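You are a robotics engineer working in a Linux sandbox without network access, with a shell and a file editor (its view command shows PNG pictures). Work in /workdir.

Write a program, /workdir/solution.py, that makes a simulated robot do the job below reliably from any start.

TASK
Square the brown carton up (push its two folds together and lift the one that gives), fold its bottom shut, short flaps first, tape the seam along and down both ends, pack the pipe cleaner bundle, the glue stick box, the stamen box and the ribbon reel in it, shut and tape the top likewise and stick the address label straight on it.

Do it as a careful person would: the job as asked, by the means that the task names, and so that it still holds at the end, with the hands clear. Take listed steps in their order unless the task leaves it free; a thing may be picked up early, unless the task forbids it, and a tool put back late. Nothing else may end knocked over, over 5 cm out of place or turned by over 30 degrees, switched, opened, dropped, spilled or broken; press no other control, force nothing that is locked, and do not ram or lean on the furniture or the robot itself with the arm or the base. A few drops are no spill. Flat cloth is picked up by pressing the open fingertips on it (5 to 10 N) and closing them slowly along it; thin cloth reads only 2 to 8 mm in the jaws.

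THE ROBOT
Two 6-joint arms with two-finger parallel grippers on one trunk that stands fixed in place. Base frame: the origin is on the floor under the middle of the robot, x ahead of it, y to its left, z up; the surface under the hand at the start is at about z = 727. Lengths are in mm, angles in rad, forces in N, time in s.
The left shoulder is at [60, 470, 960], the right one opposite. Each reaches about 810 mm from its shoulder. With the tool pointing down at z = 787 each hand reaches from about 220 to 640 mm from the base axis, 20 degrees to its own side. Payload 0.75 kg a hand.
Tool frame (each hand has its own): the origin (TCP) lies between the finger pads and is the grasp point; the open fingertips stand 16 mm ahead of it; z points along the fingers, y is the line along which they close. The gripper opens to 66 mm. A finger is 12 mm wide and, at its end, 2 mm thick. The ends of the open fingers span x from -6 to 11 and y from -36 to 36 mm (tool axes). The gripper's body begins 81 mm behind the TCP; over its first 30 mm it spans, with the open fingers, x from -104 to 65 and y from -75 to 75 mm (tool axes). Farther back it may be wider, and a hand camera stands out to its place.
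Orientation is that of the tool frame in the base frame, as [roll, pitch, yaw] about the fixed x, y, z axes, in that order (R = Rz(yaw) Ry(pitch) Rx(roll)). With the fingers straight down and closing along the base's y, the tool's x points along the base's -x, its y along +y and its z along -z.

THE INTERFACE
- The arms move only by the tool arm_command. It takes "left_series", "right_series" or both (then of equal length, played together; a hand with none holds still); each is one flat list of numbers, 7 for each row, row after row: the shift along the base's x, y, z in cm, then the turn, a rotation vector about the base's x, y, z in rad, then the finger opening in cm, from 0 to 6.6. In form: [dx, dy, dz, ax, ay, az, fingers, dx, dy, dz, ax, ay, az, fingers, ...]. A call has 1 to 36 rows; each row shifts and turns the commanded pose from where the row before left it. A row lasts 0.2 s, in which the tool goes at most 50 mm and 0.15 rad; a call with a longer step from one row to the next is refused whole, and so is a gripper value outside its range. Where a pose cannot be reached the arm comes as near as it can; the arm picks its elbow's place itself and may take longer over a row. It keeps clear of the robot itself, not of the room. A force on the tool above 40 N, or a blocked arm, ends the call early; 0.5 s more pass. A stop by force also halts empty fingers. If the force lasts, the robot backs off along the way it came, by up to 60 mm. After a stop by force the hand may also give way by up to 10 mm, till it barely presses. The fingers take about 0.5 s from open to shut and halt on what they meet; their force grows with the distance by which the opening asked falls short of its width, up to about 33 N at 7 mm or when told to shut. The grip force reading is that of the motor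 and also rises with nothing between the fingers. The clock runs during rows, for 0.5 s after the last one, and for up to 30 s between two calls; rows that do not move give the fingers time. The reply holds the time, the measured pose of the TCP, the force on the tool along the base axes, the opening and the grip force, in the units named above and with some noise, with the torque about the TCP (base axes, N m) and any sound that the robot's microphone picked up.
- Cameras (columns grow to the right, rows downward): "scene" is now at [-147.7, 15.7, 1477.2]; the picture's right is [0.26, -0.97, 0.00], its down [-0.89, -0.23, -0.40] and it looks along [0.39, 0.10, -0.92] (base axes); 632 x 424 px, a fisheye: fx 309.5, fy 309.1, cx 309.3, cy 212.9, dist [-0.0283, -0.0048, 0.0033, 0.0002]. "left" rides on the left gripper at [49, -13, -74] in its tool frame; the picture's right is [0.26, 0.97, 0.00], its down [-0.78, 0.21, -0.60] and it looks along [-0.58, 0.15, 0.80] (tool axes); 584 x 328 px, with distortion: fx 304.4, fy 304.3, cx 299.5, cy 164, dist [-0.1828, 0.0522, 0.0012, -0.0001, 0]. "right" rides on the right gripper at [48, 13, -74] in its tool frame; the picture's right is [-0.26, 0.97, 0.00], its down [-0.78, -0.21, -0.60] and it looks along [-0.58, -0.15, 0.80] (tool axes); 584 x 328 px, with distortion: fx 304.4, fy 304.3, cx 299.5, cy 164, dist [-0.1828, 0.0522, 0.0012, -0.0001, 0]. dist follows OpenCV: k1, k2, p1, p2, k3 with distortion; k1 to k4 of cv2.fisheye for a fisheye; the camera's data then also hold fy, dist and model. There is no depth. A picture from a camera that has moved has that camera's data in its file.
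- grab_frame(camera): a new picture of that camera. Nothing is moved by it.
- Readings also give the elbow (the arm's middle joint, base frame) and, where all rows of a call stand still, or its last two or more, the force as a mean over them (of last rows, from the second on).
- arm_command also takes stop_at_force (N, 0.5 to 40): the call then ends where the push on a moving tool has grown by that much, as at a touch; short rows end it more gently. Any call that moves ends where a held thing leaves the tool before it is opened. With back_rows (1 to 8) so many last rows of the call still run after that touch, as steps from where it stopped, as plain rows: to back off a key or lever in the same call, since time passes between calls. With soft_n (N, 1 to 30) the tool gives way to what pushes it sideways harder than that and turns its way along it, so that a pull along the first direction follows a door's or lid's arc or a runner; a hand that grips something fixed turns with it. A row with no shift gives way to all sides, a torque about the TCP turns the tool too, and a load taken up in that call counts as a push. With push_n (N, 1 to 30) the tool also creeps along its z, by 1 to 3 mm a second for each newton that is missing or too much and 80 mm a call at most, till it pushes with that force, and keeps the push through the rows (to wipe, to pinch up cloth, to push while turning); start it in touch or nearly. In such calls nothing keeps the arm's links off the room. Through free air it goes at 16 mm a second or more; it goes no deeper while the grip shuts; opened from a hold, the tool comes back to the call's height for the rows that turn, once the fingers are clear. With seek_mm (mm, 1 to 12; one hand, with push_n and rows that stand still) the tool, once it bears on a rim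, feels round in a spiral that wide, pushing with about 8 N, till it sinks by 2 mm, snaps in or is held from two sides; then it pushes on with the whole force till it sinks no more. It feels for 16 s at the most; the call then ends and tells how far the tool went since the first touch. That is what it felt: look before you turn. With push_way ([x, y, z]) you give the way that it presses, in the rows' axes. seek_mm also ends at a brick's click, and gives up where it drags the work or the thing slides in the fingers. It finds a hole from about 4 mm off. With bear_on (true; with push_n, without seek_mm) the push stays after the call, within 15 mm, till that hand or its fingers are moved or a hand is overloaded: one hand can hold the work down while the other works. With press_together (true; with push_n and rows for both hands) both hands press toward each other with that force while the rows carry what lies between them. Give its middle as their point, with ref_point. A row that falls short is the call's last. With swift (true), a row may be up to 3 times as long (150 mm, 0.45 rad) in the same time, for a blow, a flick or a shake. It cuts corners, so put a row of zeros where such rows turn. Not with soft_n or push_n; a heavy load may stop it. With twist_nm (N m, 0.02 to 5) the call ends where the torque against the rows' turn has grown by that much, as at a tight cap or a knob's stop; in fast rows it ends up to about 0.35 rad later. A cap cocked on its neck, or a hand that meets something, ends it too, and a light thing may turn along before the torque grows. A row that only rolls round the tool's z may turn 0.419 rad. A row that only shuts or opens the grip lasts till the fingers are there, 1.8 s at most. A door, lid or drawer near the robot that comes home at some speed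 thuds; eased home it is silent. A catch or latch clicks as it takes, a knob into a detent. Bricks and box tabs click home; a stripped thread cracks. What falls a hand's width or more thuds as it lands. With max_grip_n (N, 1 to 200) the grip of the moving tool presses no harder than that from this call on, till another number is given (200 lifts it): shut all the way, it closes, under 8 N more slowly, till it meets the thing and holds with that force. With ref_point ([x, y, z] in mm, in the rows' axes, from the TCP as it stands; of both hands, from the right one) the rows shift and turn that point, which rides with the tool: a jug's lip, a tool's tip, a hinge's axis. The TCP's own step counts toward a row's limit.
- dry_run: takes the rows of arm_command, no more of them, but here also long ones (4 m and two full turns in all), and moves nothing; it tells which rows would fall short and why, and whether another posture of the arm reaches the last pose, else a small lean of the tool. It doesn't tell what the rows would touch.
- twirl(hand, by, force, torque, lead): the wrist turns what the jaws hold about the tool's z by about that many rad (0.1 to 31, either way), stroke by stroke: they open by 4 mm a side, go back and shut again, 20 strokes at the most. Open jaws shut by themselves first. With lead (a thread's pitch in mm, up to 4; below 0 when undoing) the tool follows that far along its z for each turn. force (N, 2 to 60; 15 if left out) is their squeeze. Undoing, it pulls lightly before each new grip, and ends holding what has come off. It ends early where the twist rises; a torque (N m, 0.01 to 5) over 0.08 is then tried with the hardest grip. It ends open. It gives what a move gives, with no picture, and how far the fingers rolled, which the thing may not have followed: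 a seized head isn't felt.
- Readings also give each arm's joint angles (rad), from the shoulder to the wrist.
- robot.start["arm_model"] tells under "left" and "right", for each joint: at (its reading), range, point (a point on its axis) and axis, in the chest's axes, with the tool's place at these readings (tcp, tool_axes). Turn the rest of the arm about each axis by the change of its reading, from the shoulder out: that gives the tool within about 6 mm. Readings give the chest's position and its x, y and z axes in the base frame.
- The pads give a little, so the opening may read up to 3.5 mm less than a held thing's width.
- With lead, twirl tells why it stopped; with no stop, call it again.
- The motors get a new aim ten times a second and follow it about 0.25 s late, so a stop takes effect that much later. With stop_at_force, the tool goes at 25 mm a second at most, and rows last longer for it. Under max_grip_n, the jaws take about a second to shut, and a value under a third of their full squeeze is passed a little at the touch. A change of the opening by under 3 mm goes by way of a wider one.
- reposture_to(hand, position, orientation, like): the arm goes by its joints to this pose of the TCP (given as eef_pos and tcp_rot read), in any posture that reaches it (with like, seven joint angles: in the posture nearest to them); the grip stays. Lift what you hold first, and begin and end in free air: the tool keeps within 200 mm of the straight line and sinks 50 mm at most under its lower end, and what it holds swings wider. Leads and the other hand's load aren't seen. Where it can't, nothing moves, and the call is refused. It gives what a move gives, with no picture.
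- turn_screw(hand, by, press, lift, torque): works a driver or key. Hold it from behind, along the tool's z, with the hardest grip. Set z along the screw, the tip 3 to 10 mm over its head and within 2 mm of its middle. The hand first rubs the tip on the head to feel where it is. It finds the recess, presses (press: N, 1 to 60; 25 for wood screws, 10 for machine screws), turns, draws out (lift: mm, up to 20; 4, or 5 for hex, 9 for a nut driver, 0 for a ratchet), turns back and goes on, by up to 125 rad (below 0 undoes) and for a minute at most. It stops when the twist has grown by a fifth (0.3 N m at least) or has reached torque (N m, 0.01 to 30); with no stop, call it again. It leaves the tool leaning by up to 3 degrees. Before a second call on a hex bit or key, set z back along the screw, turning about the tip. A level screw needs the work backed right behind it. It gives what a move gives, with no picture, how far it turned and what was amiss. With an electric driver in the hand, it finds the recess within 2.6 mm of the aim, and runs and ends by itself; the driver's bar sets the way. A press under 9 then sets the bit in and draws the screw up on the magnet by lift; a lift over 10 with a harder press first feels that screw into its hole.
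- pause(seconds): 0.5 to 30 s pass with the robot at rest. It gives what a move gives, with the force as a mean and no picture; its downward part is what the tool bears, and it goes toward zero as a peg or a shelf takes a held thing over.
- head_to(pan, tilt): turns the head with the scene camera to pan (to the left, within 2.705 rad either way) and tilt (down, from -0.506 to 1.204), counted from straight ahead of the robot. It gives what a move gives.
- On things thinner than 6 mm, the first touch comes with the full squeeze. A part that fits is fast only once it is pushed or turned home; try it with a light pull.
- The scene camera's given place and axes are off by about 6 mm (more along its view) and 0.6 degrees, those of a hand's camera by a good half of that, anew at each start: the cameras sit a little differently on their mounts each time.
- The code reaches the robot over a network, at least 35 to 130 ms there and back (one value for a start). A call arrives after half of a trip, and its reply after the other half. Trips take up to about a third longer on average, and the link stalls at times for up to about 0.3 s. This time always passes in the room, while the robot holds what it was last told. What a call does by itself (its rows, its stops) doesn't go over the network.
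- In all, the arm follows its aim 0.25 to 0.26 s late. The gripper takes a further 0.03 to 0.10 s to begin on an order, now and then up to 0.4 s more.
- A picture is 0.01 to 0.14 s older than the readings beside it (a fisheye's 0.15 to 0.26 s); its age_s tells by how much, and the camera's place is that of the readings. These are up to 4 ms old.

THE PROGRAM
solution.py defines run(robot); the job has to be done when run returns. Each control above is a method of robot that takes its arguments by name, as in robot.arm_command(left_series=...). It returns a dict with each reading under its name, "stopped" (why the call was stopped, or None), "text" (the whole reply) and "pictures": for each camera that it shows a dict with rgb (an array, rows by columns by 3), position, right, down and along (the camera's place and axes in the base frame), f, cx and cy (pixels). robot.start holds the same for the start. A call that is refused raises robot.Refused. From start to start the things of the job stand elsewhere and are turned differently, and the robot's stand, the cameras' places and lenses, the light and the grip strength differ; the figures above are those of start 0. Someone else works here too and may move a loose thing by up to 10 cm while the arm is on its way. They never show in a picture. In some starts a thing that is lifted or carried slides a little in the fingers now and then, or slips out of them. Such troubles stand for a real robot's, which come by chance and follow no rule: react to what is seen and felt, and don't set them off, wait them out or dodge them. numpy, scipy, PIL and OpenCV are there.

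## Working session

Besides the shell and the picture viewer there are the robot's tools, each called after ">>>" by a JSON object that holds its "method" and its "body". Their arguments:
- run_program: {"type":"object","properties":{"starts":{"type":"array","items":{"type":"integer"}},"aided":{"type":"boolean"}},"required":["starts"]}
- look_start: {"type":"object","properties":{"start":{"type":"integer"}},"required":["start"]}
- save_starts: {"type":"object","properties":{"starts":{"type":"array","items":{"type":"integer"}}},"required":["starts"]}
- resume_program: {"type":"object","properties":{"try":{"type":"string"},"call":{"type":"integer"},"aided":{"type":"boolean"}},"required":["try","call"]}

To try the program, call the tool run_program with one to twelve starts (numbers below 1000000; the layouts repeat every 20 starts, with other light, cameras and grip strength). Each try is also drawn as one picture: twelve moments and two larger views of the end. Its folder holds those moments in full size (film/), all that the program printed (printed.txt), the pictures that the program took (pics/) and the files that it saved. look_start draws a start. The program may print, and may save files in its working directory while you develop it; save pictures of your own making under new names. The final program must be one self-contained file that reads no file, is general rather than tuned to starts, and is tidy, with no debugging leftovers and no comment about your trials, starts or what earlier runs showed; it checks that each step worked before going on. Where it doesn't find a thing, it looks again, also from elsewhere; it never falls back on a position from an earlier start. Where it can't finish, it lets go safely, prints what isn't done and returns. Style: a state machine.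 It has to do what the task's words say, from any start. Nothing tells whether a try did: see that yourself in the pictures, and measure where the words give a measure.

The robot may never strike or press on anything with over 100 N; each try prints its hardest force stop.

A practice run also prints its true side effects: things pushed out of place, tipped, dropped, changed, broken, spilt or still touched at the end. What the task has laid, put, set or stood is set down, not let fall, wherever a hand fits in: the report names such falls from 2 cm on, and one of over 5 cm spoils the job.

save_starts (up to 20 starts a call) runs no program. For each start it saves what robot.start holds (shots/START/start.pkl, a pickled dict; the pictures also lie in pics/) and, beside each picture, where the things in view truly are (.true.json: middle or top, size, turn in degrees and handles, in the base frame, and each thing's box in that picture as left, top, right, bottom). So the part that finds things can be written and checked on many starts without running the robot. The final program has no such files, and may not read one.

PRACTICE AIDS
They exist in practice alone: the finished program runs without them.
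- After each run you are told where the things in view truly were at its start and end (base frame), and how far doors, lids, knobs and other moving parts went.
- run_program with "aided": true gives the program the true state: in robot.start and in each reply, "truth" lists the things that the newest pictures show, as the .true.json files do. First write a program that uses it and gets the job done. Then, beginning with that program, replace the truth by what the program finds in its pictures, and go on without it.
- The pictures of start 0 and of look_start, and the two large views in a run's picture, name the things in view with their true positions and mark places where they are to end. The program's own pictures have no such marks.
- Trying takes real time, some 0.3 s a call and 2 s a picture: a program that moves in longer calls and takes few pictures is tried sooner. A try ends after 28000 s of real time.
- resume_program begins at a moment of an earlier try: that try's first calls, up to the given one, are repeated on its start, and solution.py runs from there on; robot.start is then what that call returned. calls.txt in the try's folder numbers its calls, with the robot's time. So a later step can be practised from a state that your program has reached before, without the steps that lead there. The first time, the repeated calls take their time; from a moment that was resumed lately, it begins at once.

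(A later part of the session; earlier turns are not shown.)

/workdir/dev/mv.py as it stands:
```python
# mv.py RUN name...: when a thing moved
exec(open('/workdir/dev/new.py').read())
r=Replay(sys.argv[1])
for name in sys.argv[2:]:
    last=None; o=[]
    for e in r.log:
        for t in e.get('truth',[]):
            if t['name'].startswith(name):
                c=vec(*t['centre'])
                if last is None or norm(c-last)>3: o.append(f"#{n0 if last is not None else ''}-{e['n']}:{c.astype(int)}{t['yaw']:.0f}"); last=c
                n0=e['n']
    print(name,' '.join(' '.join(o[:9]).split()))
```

>>> {"method": "run_program", "body": {"starts": [1,11,20,23,26,28,29,30,34,35,37,38], "aided": true}}

```text
start 1: the program ran to its end; ended at 1088 s after 490 calls; force stops 0; side effects: none; picture: runs/060_start1/film.png
truly, at the start (base frame, mm): brown carton middle [507.0, -274.0, 729.0], turned -110.0 degrees; pipe cleaner bundle middle [333.0, -119.0, 739.0], turned 82.0 degrees; brown carton inside top [465.0, -259.0, 805.0], turned -110.0 degrees; glue stick box middle [422.0, 11.0, 734.0], turned -7.0 degrees; stamen box middle [305.0, 27.0, 739.0], turned -109.0 degrees; ribbon reel middle [455.0, -67.0, 737.0], turned -19.0 degrees; address label middle [559.0, 26.0, 800.0], turned -68.0 degrees; brown carton back bottom flap middle [373.0, -385.0, 738.0], turned to 0.0 degrees (shut 90.0, open 0.0); brown carton back wall middle [456.0, -415.0, 738.0], turned to 178.0 degrees (shut 90.0, open 0.0); brown carton front bottom flap middle [423.0, -244.0, 729.0], turned to 0.0 degrees (shut 90.0, open 0.0); brown carton left bottom flap middle [437.0, -217.0, 735.0], turned to 0.0 degrees (shut 90.0, open 0.0); brown carton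 left wall middle [517.0, -246.0, 735.0], turned to 2.0 degrees (shut 90.0, open 0.0); brown carton back top flap middle [540.0, -445.0, 738.0], turned to 0.0 degrees (shut 90.0, open 0.0); brown carton front top flap middle [591.0, -304.0, 729.0], turned to 0.0 degrees (shut 90.0, open 0.0); brown carton left top flap middle [597.0, -274.0, 735.0], turned to 0.0 degrees (shut 90.0, open 0.0); label feeder middle [594.0, 40.0, 762.0], turned -68.0 degrees
truly, at the end (base frame, mm): brown carton middle [419.0, -144.0, 779.0], turned -44.0 degrees; address label middle [387.0, -161.0, 832.0], turned -134.0 degrees; brown carton back top flap middle [339.0, -227.0, 830.0], turned to 89.9 degrees (shut 90.0, open 0.0); brown carton back wall middle [312.0, -254.0, 779.0], turned to 90.4 degrees (shut 90.0, open 0.0); brown carton right top flap middle [414.0, -247.0, 826.0], turned to 89.8 degrees (shut 90.0, open 0.0); blue tape gun middle [476.0, -661.0, 754.0], turned 12.0 degrees; brown carton right wall middle [442.0, -274.0, 779.0], turned to 89.6 degrees (shut 90.0, open 0.0); hamper tray middle [416.0, 290.0, 740.0], turned -90.0 degrees
truly, parts that move: brown carton back bottom flap turns from 90 (shut) to 0 (open) degrees: 0 at the start, -0.2 to 90.3 on the way, 89.9 at the end; brown carton back wall turns from 90 (shut) to 0 (open) degrees: 178 at the start, 45 to 178 on the way, 90.4 at the end; brown carton front bottom flap turns from 90 (shut) to 0 (open) degrees: 0 at the start, 0 to 90.3 on the way, 89.9 at the end; brown carton left bottom flap turns from 90 (shut) to 0 (open) degrees: 0 at the start, 0 to 129.3 on the way, 89.7 at the end; brown carton left wall turns from 90 (shut) to 0 (open) degrees: 2 at the start, 2 to 135 on the way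, 89.6 at the end; brown carton back top flap turns from 90 (shut) to 0 (open) degrees: 0 at the start, -103.1 to 90.3 on the way, 89.9 at the end; brown carton front top flap turns from 90 (shut) to 0 (open) degrees: 0 at the start, -96.4 to 90.2 on the way, 90.1 at the end; brown carton left top flap turns from 90 (shut) to 0 (open) degrees: 0 at the start, 0 to 129.4 on the way, 89.8 at the end

start 11: the program ran to its end; ended at 1316 s after 571 calls; force stops 0; side effects: none; picture: runs/060_start11/film.png
truly, at the start (base frame, mm): brown carton middle [421.0, -89.0, 729.0], turned -68.0 degrees; pipe cleaner bundle middle [367.0, 139.0, 737.0], turned 1.0 degrees; brown carton inside top [380.0, -106.0, 805.0], turned -68.0 degrees; glue stick box middle [387.0, 199.0, 734.0], turned -2.0 degrees; stamen box middle [298.0, 289.0, 739.0], turned -7.0 degrees; ribbon reel middle [407.0, 283.0, 737.0], turned 26.0 degrees; address label middle [481.0, 233.0, 800.0], turned -93.0 degrees; label feeder middle [519.0, 231.0, 762.0], turned -93.0 degrees; brown carton left bottom flap middle [331.0, -93.0, 735.0], turned to 0.0 degrees (shut 90.0, open 0.0); hamper tray middle [416.0, 490.0, 740.0], turned -90.0 degrees; brown carton front bottom flap middle [339.0, -122.0, 729.0], turned to 0.0 degrees (shut 90.0, open 0.0); brown carton left wall middle [410.0, -61.0, 735.0], turned to 2.0 degrees (shut 90.0, open 0.0); brown carton left top flap middle [488.0, -29.0, 735.0], turned to 0.0 degrees (shut 90.0, open 0.0); brown carton front top flap middle [503.0, -56.0, 729.0], turned to 0.0 degrees (shut 90.0, open 0.0); blue face cloth middle [639.0, 532.0, 740.0], its own corners [[697.0, 576.0, 726.0], [661.0, 630.0, 727.0], [600.0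, 437.0, 726.0], [710.0, 489.0, 727.0]], 33% lying open; brown carton back bottom flap middle [395.0, -261.0, 738.0], turned to 0.0 degrees (shut 90.0, open 0.0)
truly, at the end (base frame, mm): brown carton middle [415.0, -102.0, 779.0], turned -45.0 degrees; address label middle [382.0, -126.0, 832.0], turned -134.0 degrees; hamper tray middle [416.0, 490.0, 740.0], turned -90.0 degrees; blue tape gun middle [468.0, -447.0, 754.0], turned 10.0 degrees; brown carton back top flap middle [333.0, -184.0, 830.0], turned to 90.0 degrees (shut 90.0, open 0.0); brown carton back wall middle [306.0, -211.0, 779.0], turned to 90.1 degrees (shut 90.0, open 0.0)
truly, parts that move: brown carton left bottom flap turns from 90 (shut) to 0 (open) degrees: 0 at the start, 0 to 129.7 on the way, 89.7 at the end; brown carton front bottom flap turns from 90 (shut) to 0 (open) degrees: 0 at the start, -1.2 to 90.3 on the way, 89.9 at the end; brown carton left wall turns from 90 (shut) to 0 (open) degrees: 2 at the start, 2 to 135 on the way, 89.9 at the end; brown carton left top flap turns from 90 (shut) to 0 (open) degrees: 0 at the start, 0 to 129.6 on the way, 90 at the end; brown carton front top flap turns from 90 (shut) to 0 (open) degrees: 0 at the start, -95.2 to 90.3 on the way, 90.3 at the end; brown carton back bottom flap turns from 90 (shut) to 0 (open) degrees: 0 at the start, -0.9 to 90.3 on the way, 89.9 at the end; brown carton back wall turns from 90 (shut) to 0 (open) degrees: 178 at the start, 45 to 178 on the way, 90.1 at the end; brown carton back top flap turns from 90 (shut) to 0 (open) degrees: 0 at the start, -96.9 to 90.3 on the way, 90 at the end

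start 20: the program ran to its end; ended at 1580 s after 674 calls; force stops 0; side effects: none; picture: runs/060_start20/film.png
truly, at the start (base frame, mm): brown carton middle [378.0, -227.0, 729.0], turned -123.0 degrees; pipe cleaner bundle middle [330.0, -2.0, 737.0], turned 11.0 degrees; brown carton inside top [340.0, -203.0, 805.0], turned -123.0 degrees; glue stick box middle [234.0, 61.0, 734.0], turned 0.0 degrees; stamen box middle [258.0, 133.0, 739.0], turned -83.0 degrees; ribbon reel middle [342.0, 101.0, 737.0], turned -41.0 degrees; address label middle [465.0, 23.0, 800.0], turned -96.0 degrees; brown carton front top flap middle [452.0, -275.0, 729.0], turned to 0.0 degrees (shut 90.0, open 0.0); brown carton left top flap middle [465.0, -247.0, 735.0], turned to 0.0 degrees (shut 90.0, open 0.0); brown carton back top flap middle [372.0, -401.0, 738.0], turned to 0.0 degrees (shut 90.0, open 0.0); brown carton left wall middle [394.0, -201.0, 735.0], turned to 2.0 degrees (shut 90.0, open 0.0); brown carton back wall middle [297.0, -353.0, 738.0], turned to 178.0 degrees (shut 90.0, open 0.0); carton leaflet middle [689.0, -287.0, 858.0], turned -92.0 degrees; label feeder middle [503.0, 19.0, 762.0], turned -96.0 degrees; brown carton left bottom flap middle [322.0, -156.0, 735.0], turned to 0.0 degrees (shut 90.0, open 0.0); brown carton front bottom flap middle [303.0, -179.0, 729.0], turned to 0.0 degrees (shut 90.0, open 0.0)
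truly, at the end (base frame, mm): brown carton middle [415.0, -152.0, 779.0], turned -46.0 degrees; address label middle [379.0, -175.0, 832.0], turned -136.0 degrees; blue tape gun middle [389.0, -609.0, 754.0], turned 5.0 degrees; brown carton back top flap middle [333.0, -233.0, 830.0], turned to 89.9 degrees (shut 90.0, open 0.0); hamper tray middle [316.0, 340.0, 740.0], turned -90.0 degrees; brown carton back wall middle [306.0, -260.0, 779.0], turned to 90.3 degrees (shut 90.0, open 0.0); brown carton right wall middle [435.0, -282.0, 779.0], turned to 89.7 degrees (shut 90.0, open 0.0); brown carton left top flap middle [312.0, -156.0, 826.0], turned to 90.0 degrees (shut 90.0, open 0.0); brown carton front top flap middle [388.0, -178.0, 830.0], turned to 90.3 degrees (shut 90.0, open 0.0)
truly, parts that move: brown carton front top flap turns from 90 (shut) to 0 (open) degrees: 0 at the start, -93.6 to 90.3 on the way, 90.3 at the end; brown carton left top flap turns from 90 (shut) to 0 (open) degrees: 0 at the start, 0 to 129.9 on the way, 90 at the end; brown carton back top flap turns from 90 (shut) to 0 (open) degrees: 0 at the start, -102.6 to 90.3 on the way, 89.9 at the end; brown carton left wall turns from 90 (shut) to 0 (open) degrees: 2 at the start, 2 to 135 on the way, 89.7 at the end; brown carton back wall turns from 90 (shut) to 0 (open) degrees: 178 at the start, 45 to 178 on the way, 90.3 at the end; brown carton left bottom flap turns from 90 (shut) to 0 (open) degrees: 0 at the start, 0 to 130.2 on the way, 89.7 at the end; brown carton front bottom flap turns from 90 (shut) to 0 (open) degrees: 0 at the start, -0.4 to 90.3 on the way, 89.9 at the end; brown carton back bottom flap turns from 90 (shut) to 0 (open) degrees: 0 at the start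, -2.1 to 90.3 on the way, 89.9 at the end

start 23: the program ran to its end; ended at 1100 s after 488 calls; force stops 0; side effects: none; picture: runs/060_start23/film.png
truly, at the start (base frame, mm): brown carton middle [453.0, -197.0, 729.0], turned -94.0 degrees; pipe cleaner bundle middle [411.0, 34.0, 737.0], turned -2.0 degrees; brown carton inside top [408.0, -194.0, 805.0], turned -94.0 degrees; glue stick box middle [355.0, 89.0, 734.0], turned 0.0 degrees; stamen box middle [351.0, 151.0, 739.0], turned -8.0 degrees; ribbon reel middle [456.0, 103.0, 737.0], turned 170.0 degrees; address label middle [557.0, 93.0, 800.0], turned -92.0 degrees; brown carton back wall middle [443.0, -346.0, 738.0], turned to 178.0 degrees (shut 90.0, open 0.0); brown carton back bottom flap middle [355.0, -341.0, 738.0], turned to 0.0 degrees (shut 90.0, open 0.0); brown carton back top flap middle [532.0, -352.0, 738.0], turned to 0.0 degrees (shut 90.0, open 0.0); brown carton left wall middle [454.0, -167.0, 735.0], turned to 2.0 degrees (shut 90.0, open 0.0); brown carton front bottom flap middle [364.0, -191.0, 729.0], turned to 0.0 degrees (shut 90.0, open 0.0); brown carton left bottom flap middle [370.0, -161.0, 735.0], turned to 0.0 degrees (shut 90.0, open 0.0); brown carton front top flap middle [541.0, -202.0, 729.0], turned to 0.0 degrees (shut 90.0, open 0.0); brown carton left top flap middle [539.0, -172.0, 735.0], turned to 0.0 degrees (shut 90.0, open 0.0); label feeder middle [595.0, 92.0, 762.0], turned -92.0 degrees
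truly, at the end (base frame, mm): brown carton middle [418.0, -141.0, 779.0], turned -46.0 degrees; address label middle [386.0, -163.0, 832.0], turned -137.0 degrees; blue tape gun middle [449.0, -545.0, 754.0], turned 11.0 degrees; brown carton back top flap middle [336.0, -223.0, 830.0], turned to 90.0 degrees (shut 90.0, open 0.0); brown carton back wall middle [309.0, -249.0, 779.0], turned to 90.5 degrees (shut 90.0, open 0.0); hamper tray middle [416.0, 390.0, 740.0], turned -90.0 degrees; brown carton right wall middle [438.0, -271.0, 779.0], turned to 89.5 degrees (shut 90.0, open 0.0)
truly, parts that move: brown carton back wall turns from 90 (shut) to 0 (open) degrees: 178 at the start, 45 to 178 on the way, 90.5 at the end; brown carton back bottom flap turns from 90 (shut) to 0 (open) degrees: 0 at the start, -1.1 to 90.3 on the way, 89.9 at the end; brown carton back top flap turns from 90 (shut) to 0 (open) degrees: 0 at the start, -102 to 90.3 on the way, 90 at the end; brown carton left wall turns from 90 (shut) to 0 (open) degrees: 2 at the start, 2 to 135 on the way, 89.5 at the end; brown carton front bottom flap turns from 90 (shut) to 0 (open) degrees: 0 at the start, 0 to 90.3 on the way, 89.9 at the end; brown carton left bottom flap turns from 90 (shut) to 0 (open) degrees: 0 at the start, 0 to 129.5 on the way, 89.7 at the end; brown carton front top flap turns from 90 (shut) to 0 (open) degrees: 0 at the start, -95.2 to 90.3 on the way, 90.3 at the end; brown carton left top flap turns from 90 (shut) to 0 (open) degrees: 0 at the start, 0 to 129.5 on the way, 90 at the end

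start 26: the program ran to its end; ended at 1195 s after 522 calls; force stops 0; side effects: none; picture: runs/060_start26/film.png
truly, at the start (base frame, mm): brown carton middle [446.0, -249.0, 729.0], turned -96.0 degrees; pipe cleaner bundle middle [337.0, -72.0, 737.0], turned -166.0 degrees; brown carton inside top [402.0, -244.0, 805.0], turned -96.0 degrees; glue stick box middle [398.0, 50.0, 734.0], turned -78.0 degrees; stamen box middle [310.0, 91.0, 739.0], turned -92.0 degrees; ribbon reel middle [302.0, 16.0, 737.0], turned 155.0 degrees; address label middle [468.0, 52.0, 800.0], turned -90.0 degrees; brown carton back bottom flap middle [341.0, -388.0, 738.0], turned to 0.0 degrees (shut 90.0, open 0.0); brown carton front bottom flap middle [358.0, -239.0, 729.0], turned to 0.0 degrees (shut 90.0, open 0.0); brown carton back wall middle [429.0, -398.0, 738.0], turned to 178.0 degrees (shut 90.0, open 0.0); brown carton left bottom flap middle [365.0, -210.0, 735.0], turned to 0.0 degrees (shut 90.0, open 0.0); brown carton left wall middle [449.0, -219.0, 735.0], turned to 2.0 degrees (shut 90.0, open 0.0); brown carton back top flap middle [517.0, -408.0, 738.0], turned to 0.0 degrees (shut 90.0, open 0.0); brown carton front top flap middle [534.0, -259.0, 729.0], turned to 0.0 degrees (shut 90.0, open 0.0); brown carton left top flap middle [534.0, -229.0, 735.0], turned to 0.0 degrees (shut 90.0, open 0.0); label feeder middle [506.0, 52.0, 762.0], turned -90.0 degrees
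truly, at the end (base frame, mm): brown carton middle [421.0, -146.0, 779.0], turned -45.0 degrees; address label middle [391.0, -169.0, 832.0], turned -133.0 degrees; blue tape gun middle [380.0, -659.0, 754.0], turned 11.0 degrees; brown carton back top flap middle [339.0, -227.0, 830.0], turned to 89.9 degrees (shut 90.0, open 0.0); brown carton back wall middle [312.0, -254.0, 779.0], turned to 90.1 degrees (shut 90.0, open 0.0); hamper tray middle [316.0, 290.0, 740.0], turned -90.0 degrees; brown carton right wall middle [441.0, -276.0, 779.0], turned to 89.9 degrees (shut 90.0, open 0.0)
truly, parts that move: brown carton back bottom flap turns from 90 (shut) to 0 (open) degrees: 0 at the start, -2.6 to 90.3 on the way, 89.9 at the end; brown carton front bottom flap turns from 90 (shut) to 0 (open) degrees: 0 at the start, -0.3 to 90.3 on the way, 90 at the end; brown carton back wall turns from 90 (shut) to 0 (open) degrees: 178 at the start, 45 to 178 on the way, 90.1 at the end; brown carton left bottom flap turns from 90 (shut) to 0 (open) degrees: 0 at the start, 0 to 130.1 on the way, 89.7 at the end; brown carton left wall turns from 90 (shut) to 0 (open) degrees: 2 at the start, 2 to 135 on the way, 89.9 at the end; brown carton back top flap turns from 90 (shut) to 0 (open) degrees: 0 at the start, -104.8 to 90.3 on the way, 89.9 at the end; brown carton front top flap turns from 90 (shut) to 0 (open) degrees: 0 at the start, -97.5 to 90.3 on the way, 90 at the end; brown carton left top flap turns from 90 (shut) to 0 (open) degrees: 0 at the start, -1.5 to 130.2 on the way, 89.7 at the end

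start 28: the program ran to its end; ended at 1156 s after 521 calls; force stops 0; side effects: none; picture: runs/060_start28/film.png
truly, at the start (base frame, mm): brown carton middle [428.0, -108.0, 729.0], turned -66.0 degrees; pipe cleaner bundle middle [423.0, 69.0, 737.0], turned -170.0 degrees; brown carton inside top [387.0, -127.0, 805.0], turned -66.0 degrees; glue stick box middle [407.0, 142.0, 734.0], turned -10.0 degrees; stamen box middle [332.0, 241.0, 739.0], turned 152.0 degrees; ribbon reel middle [498.0, 227.0, 737.0], turned -73.0 degrees; address label middle [583.0, 148.0, 800.0], turned -75.0 degrees; brown carton left bottom flap middle [338.0, -116.0, 735.0], turned to 0.0 degrees (shut 90.0, open 0.0); brown carton front bottom flap middle [347.0, -145.0, 729.0], turned to 0.0 degrees (shut 90.0, open 0.0); brown carton left wall middle [415.0, -81.0, 735.0], turned to 2.0 degrees (shut 90.0, open 0.0); brown carton back bottom flap middle [409.0, -281.0, 738.0], turned to 0.0 degrees (shut 90.0, open 0.0); brown carton back wall middle [490.0, -245.0, 738.0], turned to 178.0 degrees (shut 90.0, open 0.0); brown carton left top flap middle [493.0, -46.0, 735.0], turned to 0.0 degrees (shut 90.0, open 0.0); brown carton front top flap middle [509.0, -72.0, 729.0], turned to 0.0 degrees (shut 90.0, open 0.0); brown carton back top flap middle [571.0, -208.0, 738.0], turned to 0.0 degrees (shut 90.0, open 0.0); label feeder middle [620.0, 158.0, 762.0], turned -75.0 degrees
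truly, at the end (base frame, mm): brown carton middle [419.0, -104.0, 779.0], turned -46.0 degrees; address label middle [387.0, -126.0, 832.0], turned -138.0 degrees; hamper tray middle [416.0, 440.0, 740.0], turned -90.0 degrees; blue tape gun middle [471.0, -508.0, 754.0], turned 10.0 degrees; brown carton back top flap middle [336.0, -184.0, 830.0], turned to 90.0 degrees (shut 90.0, open 0.0); brown carton back wall middle [309.0, -211.0, 779.0], turned to 90.2 degrees (shut 90.0, open 0.0)
truly, parts that move: brown carton left bottom flap turns from 90 (shut) to 0 (open) degrees: 0 at the start, 0 to 129.8 on the way, 89.7 at the end; brown carton front bottom flap turns from 90 (shut) to 0 (open) degrees: 0 at the start, 0 to 90.3 on the way, 89.9 at the end; brown carton left wall turns from 90 (shut) to 0 (open) degrees: 2 at the start, 2 to 135 on the way, 89.8 at the end; brown carton back bottom flap turns from 90 (shut) to 0 (open) degrees: 0 at the start, -0.3 to 90.3 on the way, 89.9 at the end; brown carton back wall turns from 90 (shut) to 0 (open) degrees: 178 at the start, 45 to 178 on the way, 90.2 at the end; brown carton left top flap turns from 90 (shut) to 0 (open) degrees: 0 at the start, 0 to 129.5 on the way, 90 at the end; brown carton front top flap turns from 90 (shut) to 0 (open) degrees: 0 at the start, -97.1 to 90.3 on the way, 90.3 at the end; brown carton back top flap turns from 90 (shut) to 0 (open) degrees: 0 at the start, -95.6 to 90.3 on the way, 90 at the end

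start 29: the program ran to its end; ended at 1203 s after 549 calls; force stops 0; side effects: none; picture: runs/060_start29/film.png
truly, at the start (base frame, mm): brown carton middle [333.0, -205.0, 729.0], turned -90.0 degrees; pipe cleaner bundle middle [343.0, -56.0, 739.0], turned -169.0 degrees; brown carton inside top [288.0, -205.0, 805.0], turned -90.0 degrees; glue stick box middle [298.0, 42.0, 734.0], turned -136.0 degrees; stamen box middle [233.0, 132.0, 739.0], turned -86.0 degrees; ribbon reel middle [333.0, 132.0, 737.0], turned -90.0 degrees; address label middle [456.0, 45.0, 800.0], turned -90.0 degrees; label feeder middle [494.0, 45.0, 762.0], turned -90.0 degrees; brown carton left top flap middle [418.0, -175.0, 735.0], turned to 0.0 degrees (shut 90.0, open 0.0); brown carton front top flap middle [422.0, -205.0, 729.0], turned to 0.0 degrees (shut 90.0, open 0.0); brown carton back top flap middle [422.0, -355.0, 738.0], turned to 0.0 degrees (shut 90.0, open 0.0); brown carton left wall middle [333.0, -175.0, 735.0], turned to 2.0 degrees (shut 90.0, open 0.0); brown carton back wall middle [333.0, -355.0, 738.0], turned to 178.0 degrees (shut 90.0, open 0.0); brown carton left bottom flap middle [248.0, -175.0, 735.0], turned to 0.0 degrees (shut 90.0, open 0.0); brown carton back bottom flap middle [244.0, -355.0, 738.0], turned to 0.0 degrees (shut 90.0, open 0.0); hamper tray middle [316.0, 340.0, 740.0], turned -90.0 degrees
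truly, at the end (base frame, mm): brown carton middle [415.0, -151.0, 779.0], turned -46.0 degrees; address label middle [381.0, -175.0, 832.0], turned -135.0 degrees; blue tape gun middle [369.0, -608.0, 754.0], turned 9.0 degrees; hamper tray middle [316.0, 340.0, 740.0], turned -90.0 degrees; brown carton back top flap middle [333.0, -232.0, 830.0], turned to 89.9 degrees (shut 90.0, open 0.0); brown carton back wall middle [305.0, -258.0, 779.0], turned to 90.4 degrees (shut 90.0, open 0.0); brown carton right wall middle [435.0, -281.0, 779.0], turned to 89.6 degrees (shut 90.0, open 0.0); brown carton left top flap middle [313.0, -155.0, 826.0], turned to 90.0 degrees (shut 90.0, open 0.0); brown carton front top flap middle [388.0, -177.0, 830.0], turned to 90.3 degrees (shut 90.0, open 0.0)
truly, parts that move: brown carton left top flap turns from 90 (shut) to 0 (open) degrees: 0 at the start, 0 to 130.1 on the way, 90 at the end; brown carton front top flap turns from 90 (shut) to 0 (open) degrees: 0 at the start, -99 to 90.3 on the way, 90.3 at the end; brown carton back top flap turns from 90 (shut) to 0 (open) degrees: 0 at the start, -100 to 90.3 on the way, 89.9 at the end; brown carton left wall turns from 90 (shut) to 0 (open) degrees: 2 at the start, 2 to 135 on the way, 89.6 at the end; brown carton back wall turns from 90 (shut) to 0 (open) degrees: 178 at the start, 45 to 178 on the way, 90.4 at the end; brown carton left bottom flap turns from 90 (shut) to 0 (open) degrees: 0 at the start, 0 to 130 on the way, 89.7 at the end; brown carton back bottom flap turns from 90 (shut) to 0 (open) degrees: 0 at the start, -1.8 to 90.3 on the way, 89.9 at the end; brown carton front bottom flap turns from 90 (shut) to 0 (open) degrees: 0 at the start, -0.2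 to 90.3 on the way, 89.9 at the end

start 30: the program ran to its end; ended at 696 s after 307 calls; force stops 0; side effects: none; picture: runs/060_start30/film.png
truly, at the start (base frame, mm): brown carton middle [474.0, -203.0, 729.0], turned -97.0 degrees; pipe cleaner bundle middle [334.0, -23.0, 737.0], turned 5.0 degrees; brown carton inside top [430.0, -197.0, 805.0], turned -97.0 degrees; glue stick box middle [326.0, 56.0, 734.0], turned -25.0 degrees; stamen box middle [293.0, 146.0, 739.0], turned -111.0 degrees; ribbon reel middle [385.0, 138.0, 737.0], turned -90.0 degrees; address label middle [456.0, 47.0, 800.0], turned -91.0 degrees; brown carton back bottom flap middle [366.0, -340.0, 738.0], turned to 0.0 degrees (shut 90.0, open 0.0); brown carton front bottom flap middle [386.0, -191.0, 729.0], turned to 0.0 degrees (shut 90.0, open 0.0); brown carton left bottom flap middle [393.0, -162.0, 735.0], turned to 0.0 degrees (shut 90.0, open 0.0); brown carton back wall middle [454.0, -351.0, 738.0], turned to 178.0 degrees (shut 90.0, open 0.0); label feeder middle [494.0, 46.0, 762.0], turned -91.0 degrees; brown carton left wall middle [478.0, -173.0, 735.0], turned to 2.0 degrees (shut 90.0, open 0.0); brown carton back top flap middle [542.0, -363.0, 738.0], turned to 0.0 degrees (shut 90.0, open 0.0); brown carton left top flap middle [562.0, -184.0, 735.0], turned to 0.0 degrees (shut 90.0, open 0.0); brown carton front top flap middle [562.0, -214.0, 729.0], turned to 0.0 degrees (shut 90.0, open 0.0)
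truly, at the end (base frame, mm): brown carton middle [433.0, -194.0, 779.0], turned -90.0 degrees; pipe cleaner bundle middle [562.0, 188.0, 737.0], turned 45.0 degrees; brown carton inside top [356.0, -194.0, 735.0], turned -90.0 degrees; glue stick box middle [351.0, -141.0, 743.0], turned -1.0 degrees; stamen box middle [250.0, 138.0, 749.0], turned -105.0 degrees; ribbon reel middle [385.0, 138.0, 737.0], turned -90.0 degrees; address label middle [455.0, 47.0, 800.0], turned -91.0 degrees; hamper tray middle [366.0, 340.0, 740.0], turned -90.0 degrees; label feeder middle [493.0, 47.0, 762.0], turned -91.0 degrees; brown carton left top flap middle [356.0, -90.0, 864.0], turned to 0.0 degrees (shut 90.0, open 0.0); brown carton left wall middle [356.0, -90.0, 779.0], turned to 87.5 degrees (shut 90.0, open 0.0); brown carton right top flap middle [356.0, -304.0, 864.0], turned to -0.0 degrees (shut 90.0, open 0.0); brown carton left bottom flap middle [358.0, -128.0, 733.0], turned to 89.8 degrees (shut 90.0, open 0.0); blue face cloth middle [589.0, 382.0, 740.0], its own corners [[647.0, 426.0, 726.0], [611.0, 480.0, 727.0], [550.0, 287.0, 726.0], [660.0, 339.0, 727.0]], 33% lying open; brown carton back top flap middle [252.0, -200.0, 856.0], turned to -47.3 degrees (shut 90.0, open 0.0); brown carton right wall middle [356.0, -304.0, 779.0], turned to 87.5 degrees (shut 90.0, open 0.0)
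truly, parts that move: brown carton back bottom flap turns from 90 (shut) to 0 (open) degrees: 0 at the start, -3 to 90.3 on the way, 90 at the end; brown carton front bottom flap turns from 90 (shut) to 0 (open) degrees: 0 at the start, -0.1 to 90.3 on the way, 90.1 at the end; brown carton left bottom flap turns from 90 (shut) to 0 (open) degrees: 0 at the start, 0 to 130 on the way, 89.8 at the end; brown carton back wall turns from 90 (shut) to 0 (open) degrees: 178 at the start, 45 to 178 on the way, 92.5 at the end; brown carton left wall turns from 90 (shut) to 0 (open) degrees: 2 at the start, 2 to 135 on the way, 87.5 at the end; brown carton back top flap turns from 90 (shut) to 0 (open) degrees: 0 at the start, -94.8 to 4.5 on the way, -47.3 at the end; brown carton left top flap turns from 90 (shut) to 0 (open) degrees: 0 at the start, 0 to 0 on the way, 0 at the end; brown carton front top flap turns from 90 (shut) to 0 (open) degrees: 0 at the start, -97.6 to 2 on the way, -48.5 at the end

start 34: the program ran to its end; ended at 1234 s after 554 calls; force stops 1, the hardest at 40 N; side effects: none; picture: runs/060_start34/film.png
truly, at the start (base frame, mm): brown carton middle [350.0, -259.0, 729.0], turned -100.0 degrees; pipe cleaner bundle middle [394.0, -78.0, 739.0], turned -151.0 degrees; brown carton inside top [306.0, -251.0, 805.0], turned -100.0 degrees; glue stick box middle [341.0, 17.0, 734.0], turned -175.0 degrees; stamen box middle [272.0, 90.0, 739.0], turned 11.0 degrees; ribbon reel middle [442.0, 15.0, 737.0], turned -94.0 degrees; address label middle [554.0, 23.0, 800.0], turned -114.0 degrees; brown carton left top flap middle [438.0, -244.0, 735.0], turned to 0.0 degrees (shut 90.0, open 0.0); brown carton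 front top flap middle [437.0, -274.0, 729.0], turned to 0.0 degrees (shut 90.0, open 0.0); brown carton left wall middle [355.0, -229.0, 735.0], turned to 2.0 degrees (shut 90.0, open 0.0); brown carton back top flap middle [411.0, -422.0, 738.0], turned to 0.0 degrees (shut 90.0, open 0.0); brown carton back wall middle [323.0, -406.0, 738.0], turned to 178.0 degrees (shut 90.0, open 0.0); label feeder middle [589.0, 8.0, 762.0], turned -114.0 degrees; brown carton left bottom flap middle [271.0, -214.0, 735.0], turned to 0.0 degrees (shut 90.0, open 0.0); brown carton front bottom flap middle [262.0, -243.0, 729.0], turned to 0.0 degrees (shut 90.0, open 0.0); brown carton back bottom flap middle [236.0, -391.0, 738.0], turned to 0.0 degrees (shut 90.0, open 0.0)
truly, at the end (base frame, mm): brown carton middle [426.0, -142.0, 779.0], turned -46.0 degrees; address label middle [392.0, -164.0, 832.0], turned -136.0 degrees; brown carton back top flap middle [345.0, -224.0, 830.0], turned to 90.0 degrees (shut 90.0, open 0.0); brown carton back wall middle [318.0, -250.0, 779.0], turned to 90.5 degrees (shut 90.0, open 0.0); blue tape gun middle [459.0, -656.0, 754.0], turned 12.0 degrees; brown carton right top flap middle [420.0, -245.0, 826.0], turned to 90.0 degrees (shut 90.0, open 0.0); hamper tray middle [366.0, 290.0, 740.0], turned -90.0 degrees; brown carton right wall middle [447.0, -273.0, 779.0], turned to 89.5 degrees (shut 90.0, open 0.0)
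truly, parts that move: brown carton left top flap turns from 90 (shut) to 0 (open) degrees: 0 at the start, 0 to 127.6 on the way, 90 at the end; brown carton front top flap turns from 90 (shut) to 0 (open) degrees: 0 at the start, -95.5 to 90.3 on the way, 90.3 at the end; brown carton left wall turns from 90 (shut) to 0 (open) degrees: 2 at the start, 2 to 135 on the way, 89.5 at the end; brown carton back top flap turns from 90 (shut) to 0 (open) degrees: 0 at the start, -97.5 to 90.3 on the way, 90 at the end; brown carton back wall turns from 90 (shut) to 0 (open) degrees: 178 at the start, 45 to 178 on the way, 90.5 at the end; brown carton left bottom flap turns from 90 (shut) to 0 (open) degrees: 0 at the start, 0 to 129.8 on the way, 89.7 at the end; brown carton front bottom flap turns from 90 (shut) to 0 (open) degrees: 0 at the start, -1.7 to 90.3 on the way, 89.9 at the end; brown carton back bottom flap turns from 90 (shut) to 0 (open) degrees: 0 at the start, -1.1 to 90.3 on the way, 89.9 at the end

start 35: the program ran to its end; ended at 1154 s after 536 calls; force stops 0; side effects: none; picture: runs/060_start35/film.png
truly, at the start (base frame, mm): pipe cleaner bundle middle [287.0, 31.0, 737.0], turned -5.0 degrees; brown carton inside top [324.0, -209.0, 805.0], turned -79.0 degrees; glue stick box middle [394.0, 100.0, 734.0], turned 8.0 degrees; stamen box middle [279.0, 183.0, 739.0], turned -82.0 degrees; ribbon reel middle [289.0, 109.0, 737.0], turned -78.0 degrees; address label middle [530.0, 61.0, 800.0], turned -89.0 degrees; label feeder middle [568.0, 62.0, 762.0], turned -89.0 degrees; brown carton left wall middle [362.0, -172.0, 735.0], turned to 2.0 degrees (shut 90.0, open 0.0); brown carton left top flap middle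 [445.0, -156.0, 735.0], turned to 0.0 degrees (shut 90.0, open 0.0); brown carton left bottom flap middle [278.0, -187.0, 735.0], turned to 0.0 degrees (shut 90.0, open 0.0); brown carton front top flap middle [455.0, -185.0, 729.0], turned to 0.0 degrees (shut 90.0, open 0.0); brown carton front bottom flap middle [280.0, -218.0, 729.0], turned to 0.0 degrees (shut 90.0, open 0.0); brown carton back wall middle [395.0, -349.0, 738.0], turned to 178.0 degrees (shut 90.0, open 0.0); hamper tray middle [366.0, 390.0, 740.0], turned -90.0 degrees; brown carton back top flap middle [482.0, -332.0, 738.0], turned to 0.0 degrees (shut 90.0, open 0.0); brown carton back bottom flap middle [308.0, -365.0, 738.0], turned to 0.0 degrees (shut 90.0, open 0.0)
truly, at the end (base frame, mm): brown carton middle [414.0, -146.0, 779.0], turned -46.0 degrees; address label middle [379.0, -170.0, 832.0], turned -136.0 degrees; hamper tray middle [366.0, 390.0, 740.0], turned -90.0 degrees; blue tape gun middle [430.0, -562.0, 754.0], turned 8.0 degrees; brown carton back top flap middle [331.0, -226.0, 830.0], turned to 90.0 degrees (shut 90.0, open 0.0); brown carton back wall middle [303.0, -253.0, 779.0], turned to 90.2 degrees (shut 90.0, open 0.0); brown carton right wall middle [433.0, -276.0, 779.0], turned to 89.8 degrees (shut 90.0, open 0.0)
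truly, parts that move: brown carton left wall turns from 90 (shut) to 0 (open) degrees: 2 at the start, 2 to 135 on the way, 89.8 at the end; brown carton left top flap turns from 90 (shut) to 0 (open) degrees: 0 at the start, -0.8 to 129.8 on the way, 90 at the end; brown carton left bottom flap turns from 90 (shut) to 0 (open) degrees: 0 at the start, 0 to 129.9 on the way, 89.7 at the end; brown carton front top flap turns from 90 (shut) to 0 (open) degrees: 0 at the start, -99.8 to 90.3 on the way, 90.3 at the end; brown carton front bottom flap turns from 90 (shut) to 0 (open) degrees: 0 at the start, -0.3 to 90.3 on the way, 89.9 at the end; brown carton back wall turns from 90 (shut) to 0 (open) degrees: 178 at the start, 45 to 178 on the way, 90.2 at the end; brown carton back top flap turns from 90 (shut) to 0 (open) degrees: 0 at the start, -107.7 to 90.3 on the way, 90 at the end; brown carton back bottom flap turns from 90 (shut) to 0 (open) degrees: 0 at the start, -0.6 to 90.3 on the way, 89.9 at the end

start 37: the program ran to its end; ended at 608 s after 254 calls; force stops 0; side effects: none; picture: runs/060_start37/film.png
truly, at the start (base frame, mm): brown carton middle [433.0, -255.0, 729.0], turned -90.0 degrees; pipe cleaner bundle middle [428.0, -82.0, 737.0], turned -10.0 degrees; brown carton inside top [388.0, -255.0, 805.0], turned -90.0 degrees; glue stick box middle [363.0, 5.0, 734.0], turned -2.0 degrees; stamen box middle [349.0, 73.0, 739.0], turned -169.0 degrees; ribbon reel middle [466.0, 69.0, 737.0], turned -58.0 degrees; address label middle [556.0, -5.0, 800.0], turned -90.0 degrees; label feeder middle [594.0, -5.0, 762.0], turned -90.0 degrees; brown carton back bottom flap middle [344.0, -405.0, 738.0],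 turned to 0.0 degrees (shut 90.0, open 0.0); brown carton back wall middle [433.0, -405.0, 738.0], turned to 178.0 degrees (shut 90.0, open 0.0); brown carton left bottom flap middle [348.0, -225.0, 735.0], turned to 0.0 degrees (shut 90.0, open 0.0); brown carton left wall middle [433.0, -225.0, 735.0], turned to 2.0 degrees (shut 90.0, open 0.0); brown carton front bottom flap middle [344.0, -255.0, 729.0], turned to 0.0 degrees (shut 90.0, open 0.0); brown carton back top flap middle [522.0, -405.0, 738.0], turned to 0.0 degrees (shut 90.0, open 0.0); hamper tray middle [416.0, 290.0, 740.0], turned -90.0 degrees; brown carton left top flap middle [518.0, -225.0, 735.0], turned to 0.0 degrees (shut 90.0, open 0.0)
truly, at the end (base frame, mm): brown carton middle [277.0, -205.0, 853.0], turned -84.0 degrees; pipe cleaner bundle middle [386.0, -560.0, 737.0], turned 0.0 degrees; brown carton inside top [353.0, -197.0, 898.0], turned -84.0 degrees; glue stick box middle [363.0, 5.0, 734.0], turned -2.0 degrees; stamen box middle [349.0, 73.0, 739.0], turned -169.0 degrees; ribbon reel middle [466.0, 69.0, 737.0], turned -58.0 degrees; address label middle [556.0, -5.0, 800.0], turned -90.0 degrees; brown carton right wall middle [364.0, -307.0, 853.0], turned to 87.5 degrees (shut 90.0, open 0.0); brown carton right bottom flap middle [362.0, -268.0, 900.0], turned to 89.9 degrees (shut 90.0, open 0.0); brown carton front bottom flap middle [315.0, -201.0, 904.0], turned to 90.2 degrees (shut 90.0, open 0.0); brown carton right top flap middle [364.0, -307.0, 769.0], turned to -0.0 degrees (shut 90.0, open 0.0); brown carton back bottom flap middle [392.0, -199.0, 904.0], turned to 90.2 degrees (shut 90.0, open 0.0); blue tape gun middle [465.0, -661.0, 754.0], turned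 9.0 degrees; brown carton front top flap middle [277.0, -205.0, 765.0], turned to -0.2 degrees (shut 90.0, open 0.0); brown carton back wall middle [430.0, -196.0, 853.0], turned to 92.5 degrees (shut 90.0, open 0.0); brown carton left bottom flap middle [345.0, -132.0, 900.0], turned to 89.9 degrees (shut 90.0, open 0.0)
truly, parts that move: brown carton back bottom flap turns from 90 (shut) to 0 (open) degrees: 0 at the start, -3.9 to 90.3 on the way, 90.2 at the end; brown carton back wall turns from 90 (shut) to 0 (open) degrees: 178 at the start, 45 to 178 on the way, 92.5 at the end; brown carton left bottom flap turns from 90 (shut) to 0 (open) degrees: 0 at the start, 0 to 129.8 on the way, 89.9 at the end; brown carton left wall turns from 90 (shut) to 0 (open) degrees: 2 at the start, 2 to 135 on the way, 87.5 at the end; brown carton front bottom flap turns from 90 (shut) to 0 (open) degrees: 0 at the start, -0.1 to 90.3 on the way, 90.2 at the end; brown carton back top flap turns from 90 (shut) to 0 (open) degrees: 0 at the start, 0 to 3.5 on the way, 1.7 at the end; brown carton left top flap turns from 90 (shut) to 0 (open) degrees: 0 at the start, 0 to 0 on the way, 0 at the end; brown carton front top flap turns from 90 (shut) to 0 (open) degrees: 0 at the start, -0.4 to 0.8 on the way, -0.2 at the end

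start 38: the program ran to its end; ended at 932 s after 427 calls; force stops 0; side effects: none; picture: runs/060_start38/film.png
truly, at the start (base frame, mm): brown carton middle [388.0, -274.0, 729.0], turned -102.0 degrees; pipe cleaner bundle middle [363.0, -79.0, 739.0], turned 21.0 degrees; brown carton inside top [344.0, -265.0, 805.0], turned -102.0 degrees; glue stick box middle [383.0, 15.0, 734.0], turned 10.0 degrees; stamen box middle [243.0, -32.0, 739.0], turned -81.0 degrees; ribbon reel middle [396.0, 88.0, 737.0], turned -88.0 degrees; address label middle [501.0, -27.0, 800.0], turned -101.0 degrees; brown carton left wall middle [394.0, -244.0, 735.0], turned to 2.0 degrees (shut 90.0, open 0.0); brown carton left top flap middle [477.0, -262.0, 735.0], turned to 0.0 degrees (shut 90.0, open 0.0); brown carton front top flap middle [475.0, -292.0, 729.0], turned to 0.0 degrees (shut 90.0, open 0.0); brown carton back wall middle [357.0, -420.0, 738.0], turned to 178.0 degrees (shut 90.0, open 0.0); brown carton left bottom flap middle [311.0, -227.0, 735.0], turned to 0.0 degrees (shut 90.0, open 0.0); brown carton front bottom flap middle [301.0, -255.0, 729.0], turned to 0.0 degrees (shut 90.0, open 0.0); brown carton back top flap middle [444.0, -439.0, 738.0], turned to 0.0 degrees (shut 90.0, open 0.0); brown carton back bottom flap middle [270.0, -402.0, 738.0], turned to 0.0 degrees (shut 90.0, open 0.0); label feeder middle [539.0, -34.0, 762.0], turned -101.0 degrees
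truly, at the end (base frame, mm): brown carton middle [440.0, -124.0, 779.0], turned -94.0 degrees; pipe cleaner bundle middle [557.0, 81.0, 737.0], turned -1.0 degrees; brown carton inside top [364.0, -119.0, 735.0], turned -94.0 degrees; glue stick box middle [365.0, -116.0, 740.0], turned 1.0 degrees; stamen box middle [252.0, -22.0, 739.0], turned -90.0 degrees; ribbon reel middle [393.0, -152.0, 755.0], turned -141.0 degrees; address label middle [501.0, -27.0, 800.0], turned -101.0 degrees; brown carton right top flap middle [357.0, -230.0, 864.0], turned to -1.5 degrees (shut 90.0, open 0.0); blue tape gun middle [436.0, -655.0, 754.0], turned 6.0 degrees
truly, parts that move: brown carton left wall turns from 90 (shut) to 0 (open) degrees: 2 at the start, 2 to 135 on the way, 87.5 at the end; brown carton left top flap turns from 90 (shut) to 0 (open) degrees: 0 at the start, 0 to 85.1 on the way, 44.6 at the end; brown carton front top flap turns from 90 (shut) to 0 (open) degrees: 0 at the start, -98.8 to 3.6 on the way, -50 at the end; brown carton back wall turns from 90 (shut) to 0 (open) degrees: 178 at the start, 45 to 178 on the way, 92.5 at the end; brown carton left bottom flap turns from 90 (shut) to 0 (open) degrees: 0 at the start, 0 to 130.1 on the way, 89.7 at the end; brown carton front bottom flap turns from 90 (shut) to 0 (open) degrees: 0 at the start, -0.5 to 90.3 on the way, 90 at the end; brown carton back top flap turns from 90 (shut) to 0 (open) degrees: 0 at the start, -99.6 to 3.2 on the way, -49.8 at the end; brown carton back bottom flap turns from 90 (shut) to 0 (open) degrees: 0 at the start, -2.2 to 90.3 on the way, 90 at the end
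```

```bash
cd /workdir/dev; ./fl 060 100 14
```

```text
-- 060_start1
#490 1088s The job is done.
-- 060_start11
#571 1315s The job is done.
-- 060_start20
#674 1580s The job is done.
-- 060_start23
#488 1099s The job is done.
-- 060_start26
#522 1195s The job is done.
-- 060_start28
#521 1156s The job is done.
-- 060_start29
#549 1203s The job is done.
-- 060_start30
#217 503s turn_over: the carton does not look as it should
#272 634s pack: the fingers missed the stamen box
#282 653s pack: the stamen box is no longer where it was
#292 671s pack: the stamen box is no longer where it was
#302 689s pack: the stamen box is no longer where it was
-- 060_start34
#52 115s make_room: stopped in row 4 (right hand): the force on the tool passed its limit at 40 N (t
#80 166s square: the carton stayed flat
#93 193s square: a finger slipped past its fold
#423 967s turn_for_taping: stopped in row 6 (left hand): the arm was blocked (hand on something outs
#554 1234s The job is done.
-- 060_start35
#234 530s spread_flaps: the carton does not look as it should
#536 1154s The job is done.
-- 060_start37
#220 545s turn_over: the carton does not look as it should
#227 557s turn_over: the carton does not look as it should
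#234 569s turn_over: the carton does not look as it should
#241 581s turn_over: the carton does not look as it should
#248 593s turn_over: the carton does not look as it should
#254 608s Not done: pack the items; shut and tape its top; stick the label on straight
-- 060_start38
#207 468s tape: the tape has torn
#222 503s check_tape: the tape does not cover the seam
#406 882s pack: cannot get any item within the right hand's reach
#414 899s pack: cannot get any item within the right hand's reach
#422 917s pack: cannot get any item within the right hand's reach
```

```bash
cd /workdir/dev; f(){ sed 's/[a-z]*bf=[0-9]*//g; s/[lr]w=[0-9]*//g; s/  */ /g; s/ [0-9]*s / /'; }; ./pr 060_start38 110 | grep -v roller | f | grep -v "spot.*True\|check_packed\|packed \[" | awk '{n=substr($1,2)+0} (n<110 && /pick|put/) || n>300' | cut -c1-100; python3 mv.py 060_start38 "pipe cleaner bundle"
```

```text
#38 pick pipe cleaner bundle left [362.2 -75.7 752.6] 38.6
#44 put [535. 88.6 752.6]
#53 pick stamen box left [241.5 -30.4 756. ] 46.4
#58 put [250. -50. 756.]
#309 fit [ 355.5 -199.5 2.8] err [ 7.2 2.4 -0.1] 0.28 [90, 96, 96, 84]
#320 == turn_over -> spread_flaps 
#322 fit [ 365. -198.5 1. ] err [-4.3 3.4 -1.3] 0.31 [2, -6, 2, -2]
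#328 == spread_flaps -> spread_flaps btf=-9 ftf=-23 ltf=20 
#330 fit [ 352. -164.5 -8. ] err [76.8 -0.5 -9.7] 0.15 [-26, -42, -12, 16]
#330 fit [ 272.5 -155.5 -1.5] err [-2.7 8.5 -3.2] 0.32 [-12, -26, 26, -6]
#341 fit [ 363. -195.5 3.2] err [-4.5 4.2 -1.3] 0.3 [-10, -30, 26, -4]
#347 == spread_flaps -> spread_flaps btf=-50 ftf=-50 ltf=20 
#349 fit [ 362. -196. 1.] err [-4.3 2.9 -1.3] 0.35 [-48, -54, 26, -2]
#349 == spread_flaps -> pack btf=-50 ftf=-50 ltf=20 
#352 fit [ 362. -196. 1.] err [-0.7 5. 1. ] 0.35 [-48, -54, 26, -2]
#358 pick glue stick box right [381.6 17.1 746.4] 33.2
#366 put [ 360. -147.6 759.6]
#372 fit [ 359. -159. -5.5] err [ -1.5 -12.9 -0.9] 0.11 [-48, -54, 26, -2]
#372 fit [ 359. -143.5 -2.8] err [-1.5 2.6 1.8] 0.36 [-48, -54, 26, -2]
#377 pick ribbon reel left [402. 93.8 754. ] 48.9
#382 put [370. 85. 754.]
#383 == pack -> pack btf=-50 ltf=34 
#386 fit [ 359. -144. -2.8] err [-1.5 2.1 1.8] 0.36 [-48, -54, 26, -2]
#392 pick ribbon reel right [368.8 86.2 754.5] 52.1
#400 put [ 388.5 -148.6 765.4]
#406 fit [ 361.5 -122. -2. ] err [ 2.4 0. -0.9] 0.35 [-48, -54, 26, -2]
#406 == pack -> None 
#406 pack: cannot get any item within the right hand's reach
#414 fit [ 362. -122. -1.8] err [ 2.9 0. -0.6] 0.35 [-48, -54, 26, -2]
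#414 == pack -> None 
#414 pack: cannot get any item within the right hand's reach
#422 fit [ 362. -122. -1.8] err [ 2.9 0. -0.6] 0.35 [-48, -54, 26, -2]
#422 == pack -> None 
#422 pack: cannot get any item within the right hand's reach
pipe cleaner bundle #-0:[363 -79 739]21 #33-34:[372 -76 737]21 #34-35:[376 -75 737]21 #35-36:[392 -70 737]21 #38-39:[389 -68 844]21 #39-40:[558 84 851]0 #40-41:[559 79 776]-1 #41-42:[557 80 744]-1 #42-43:[557 81 738]-1
```

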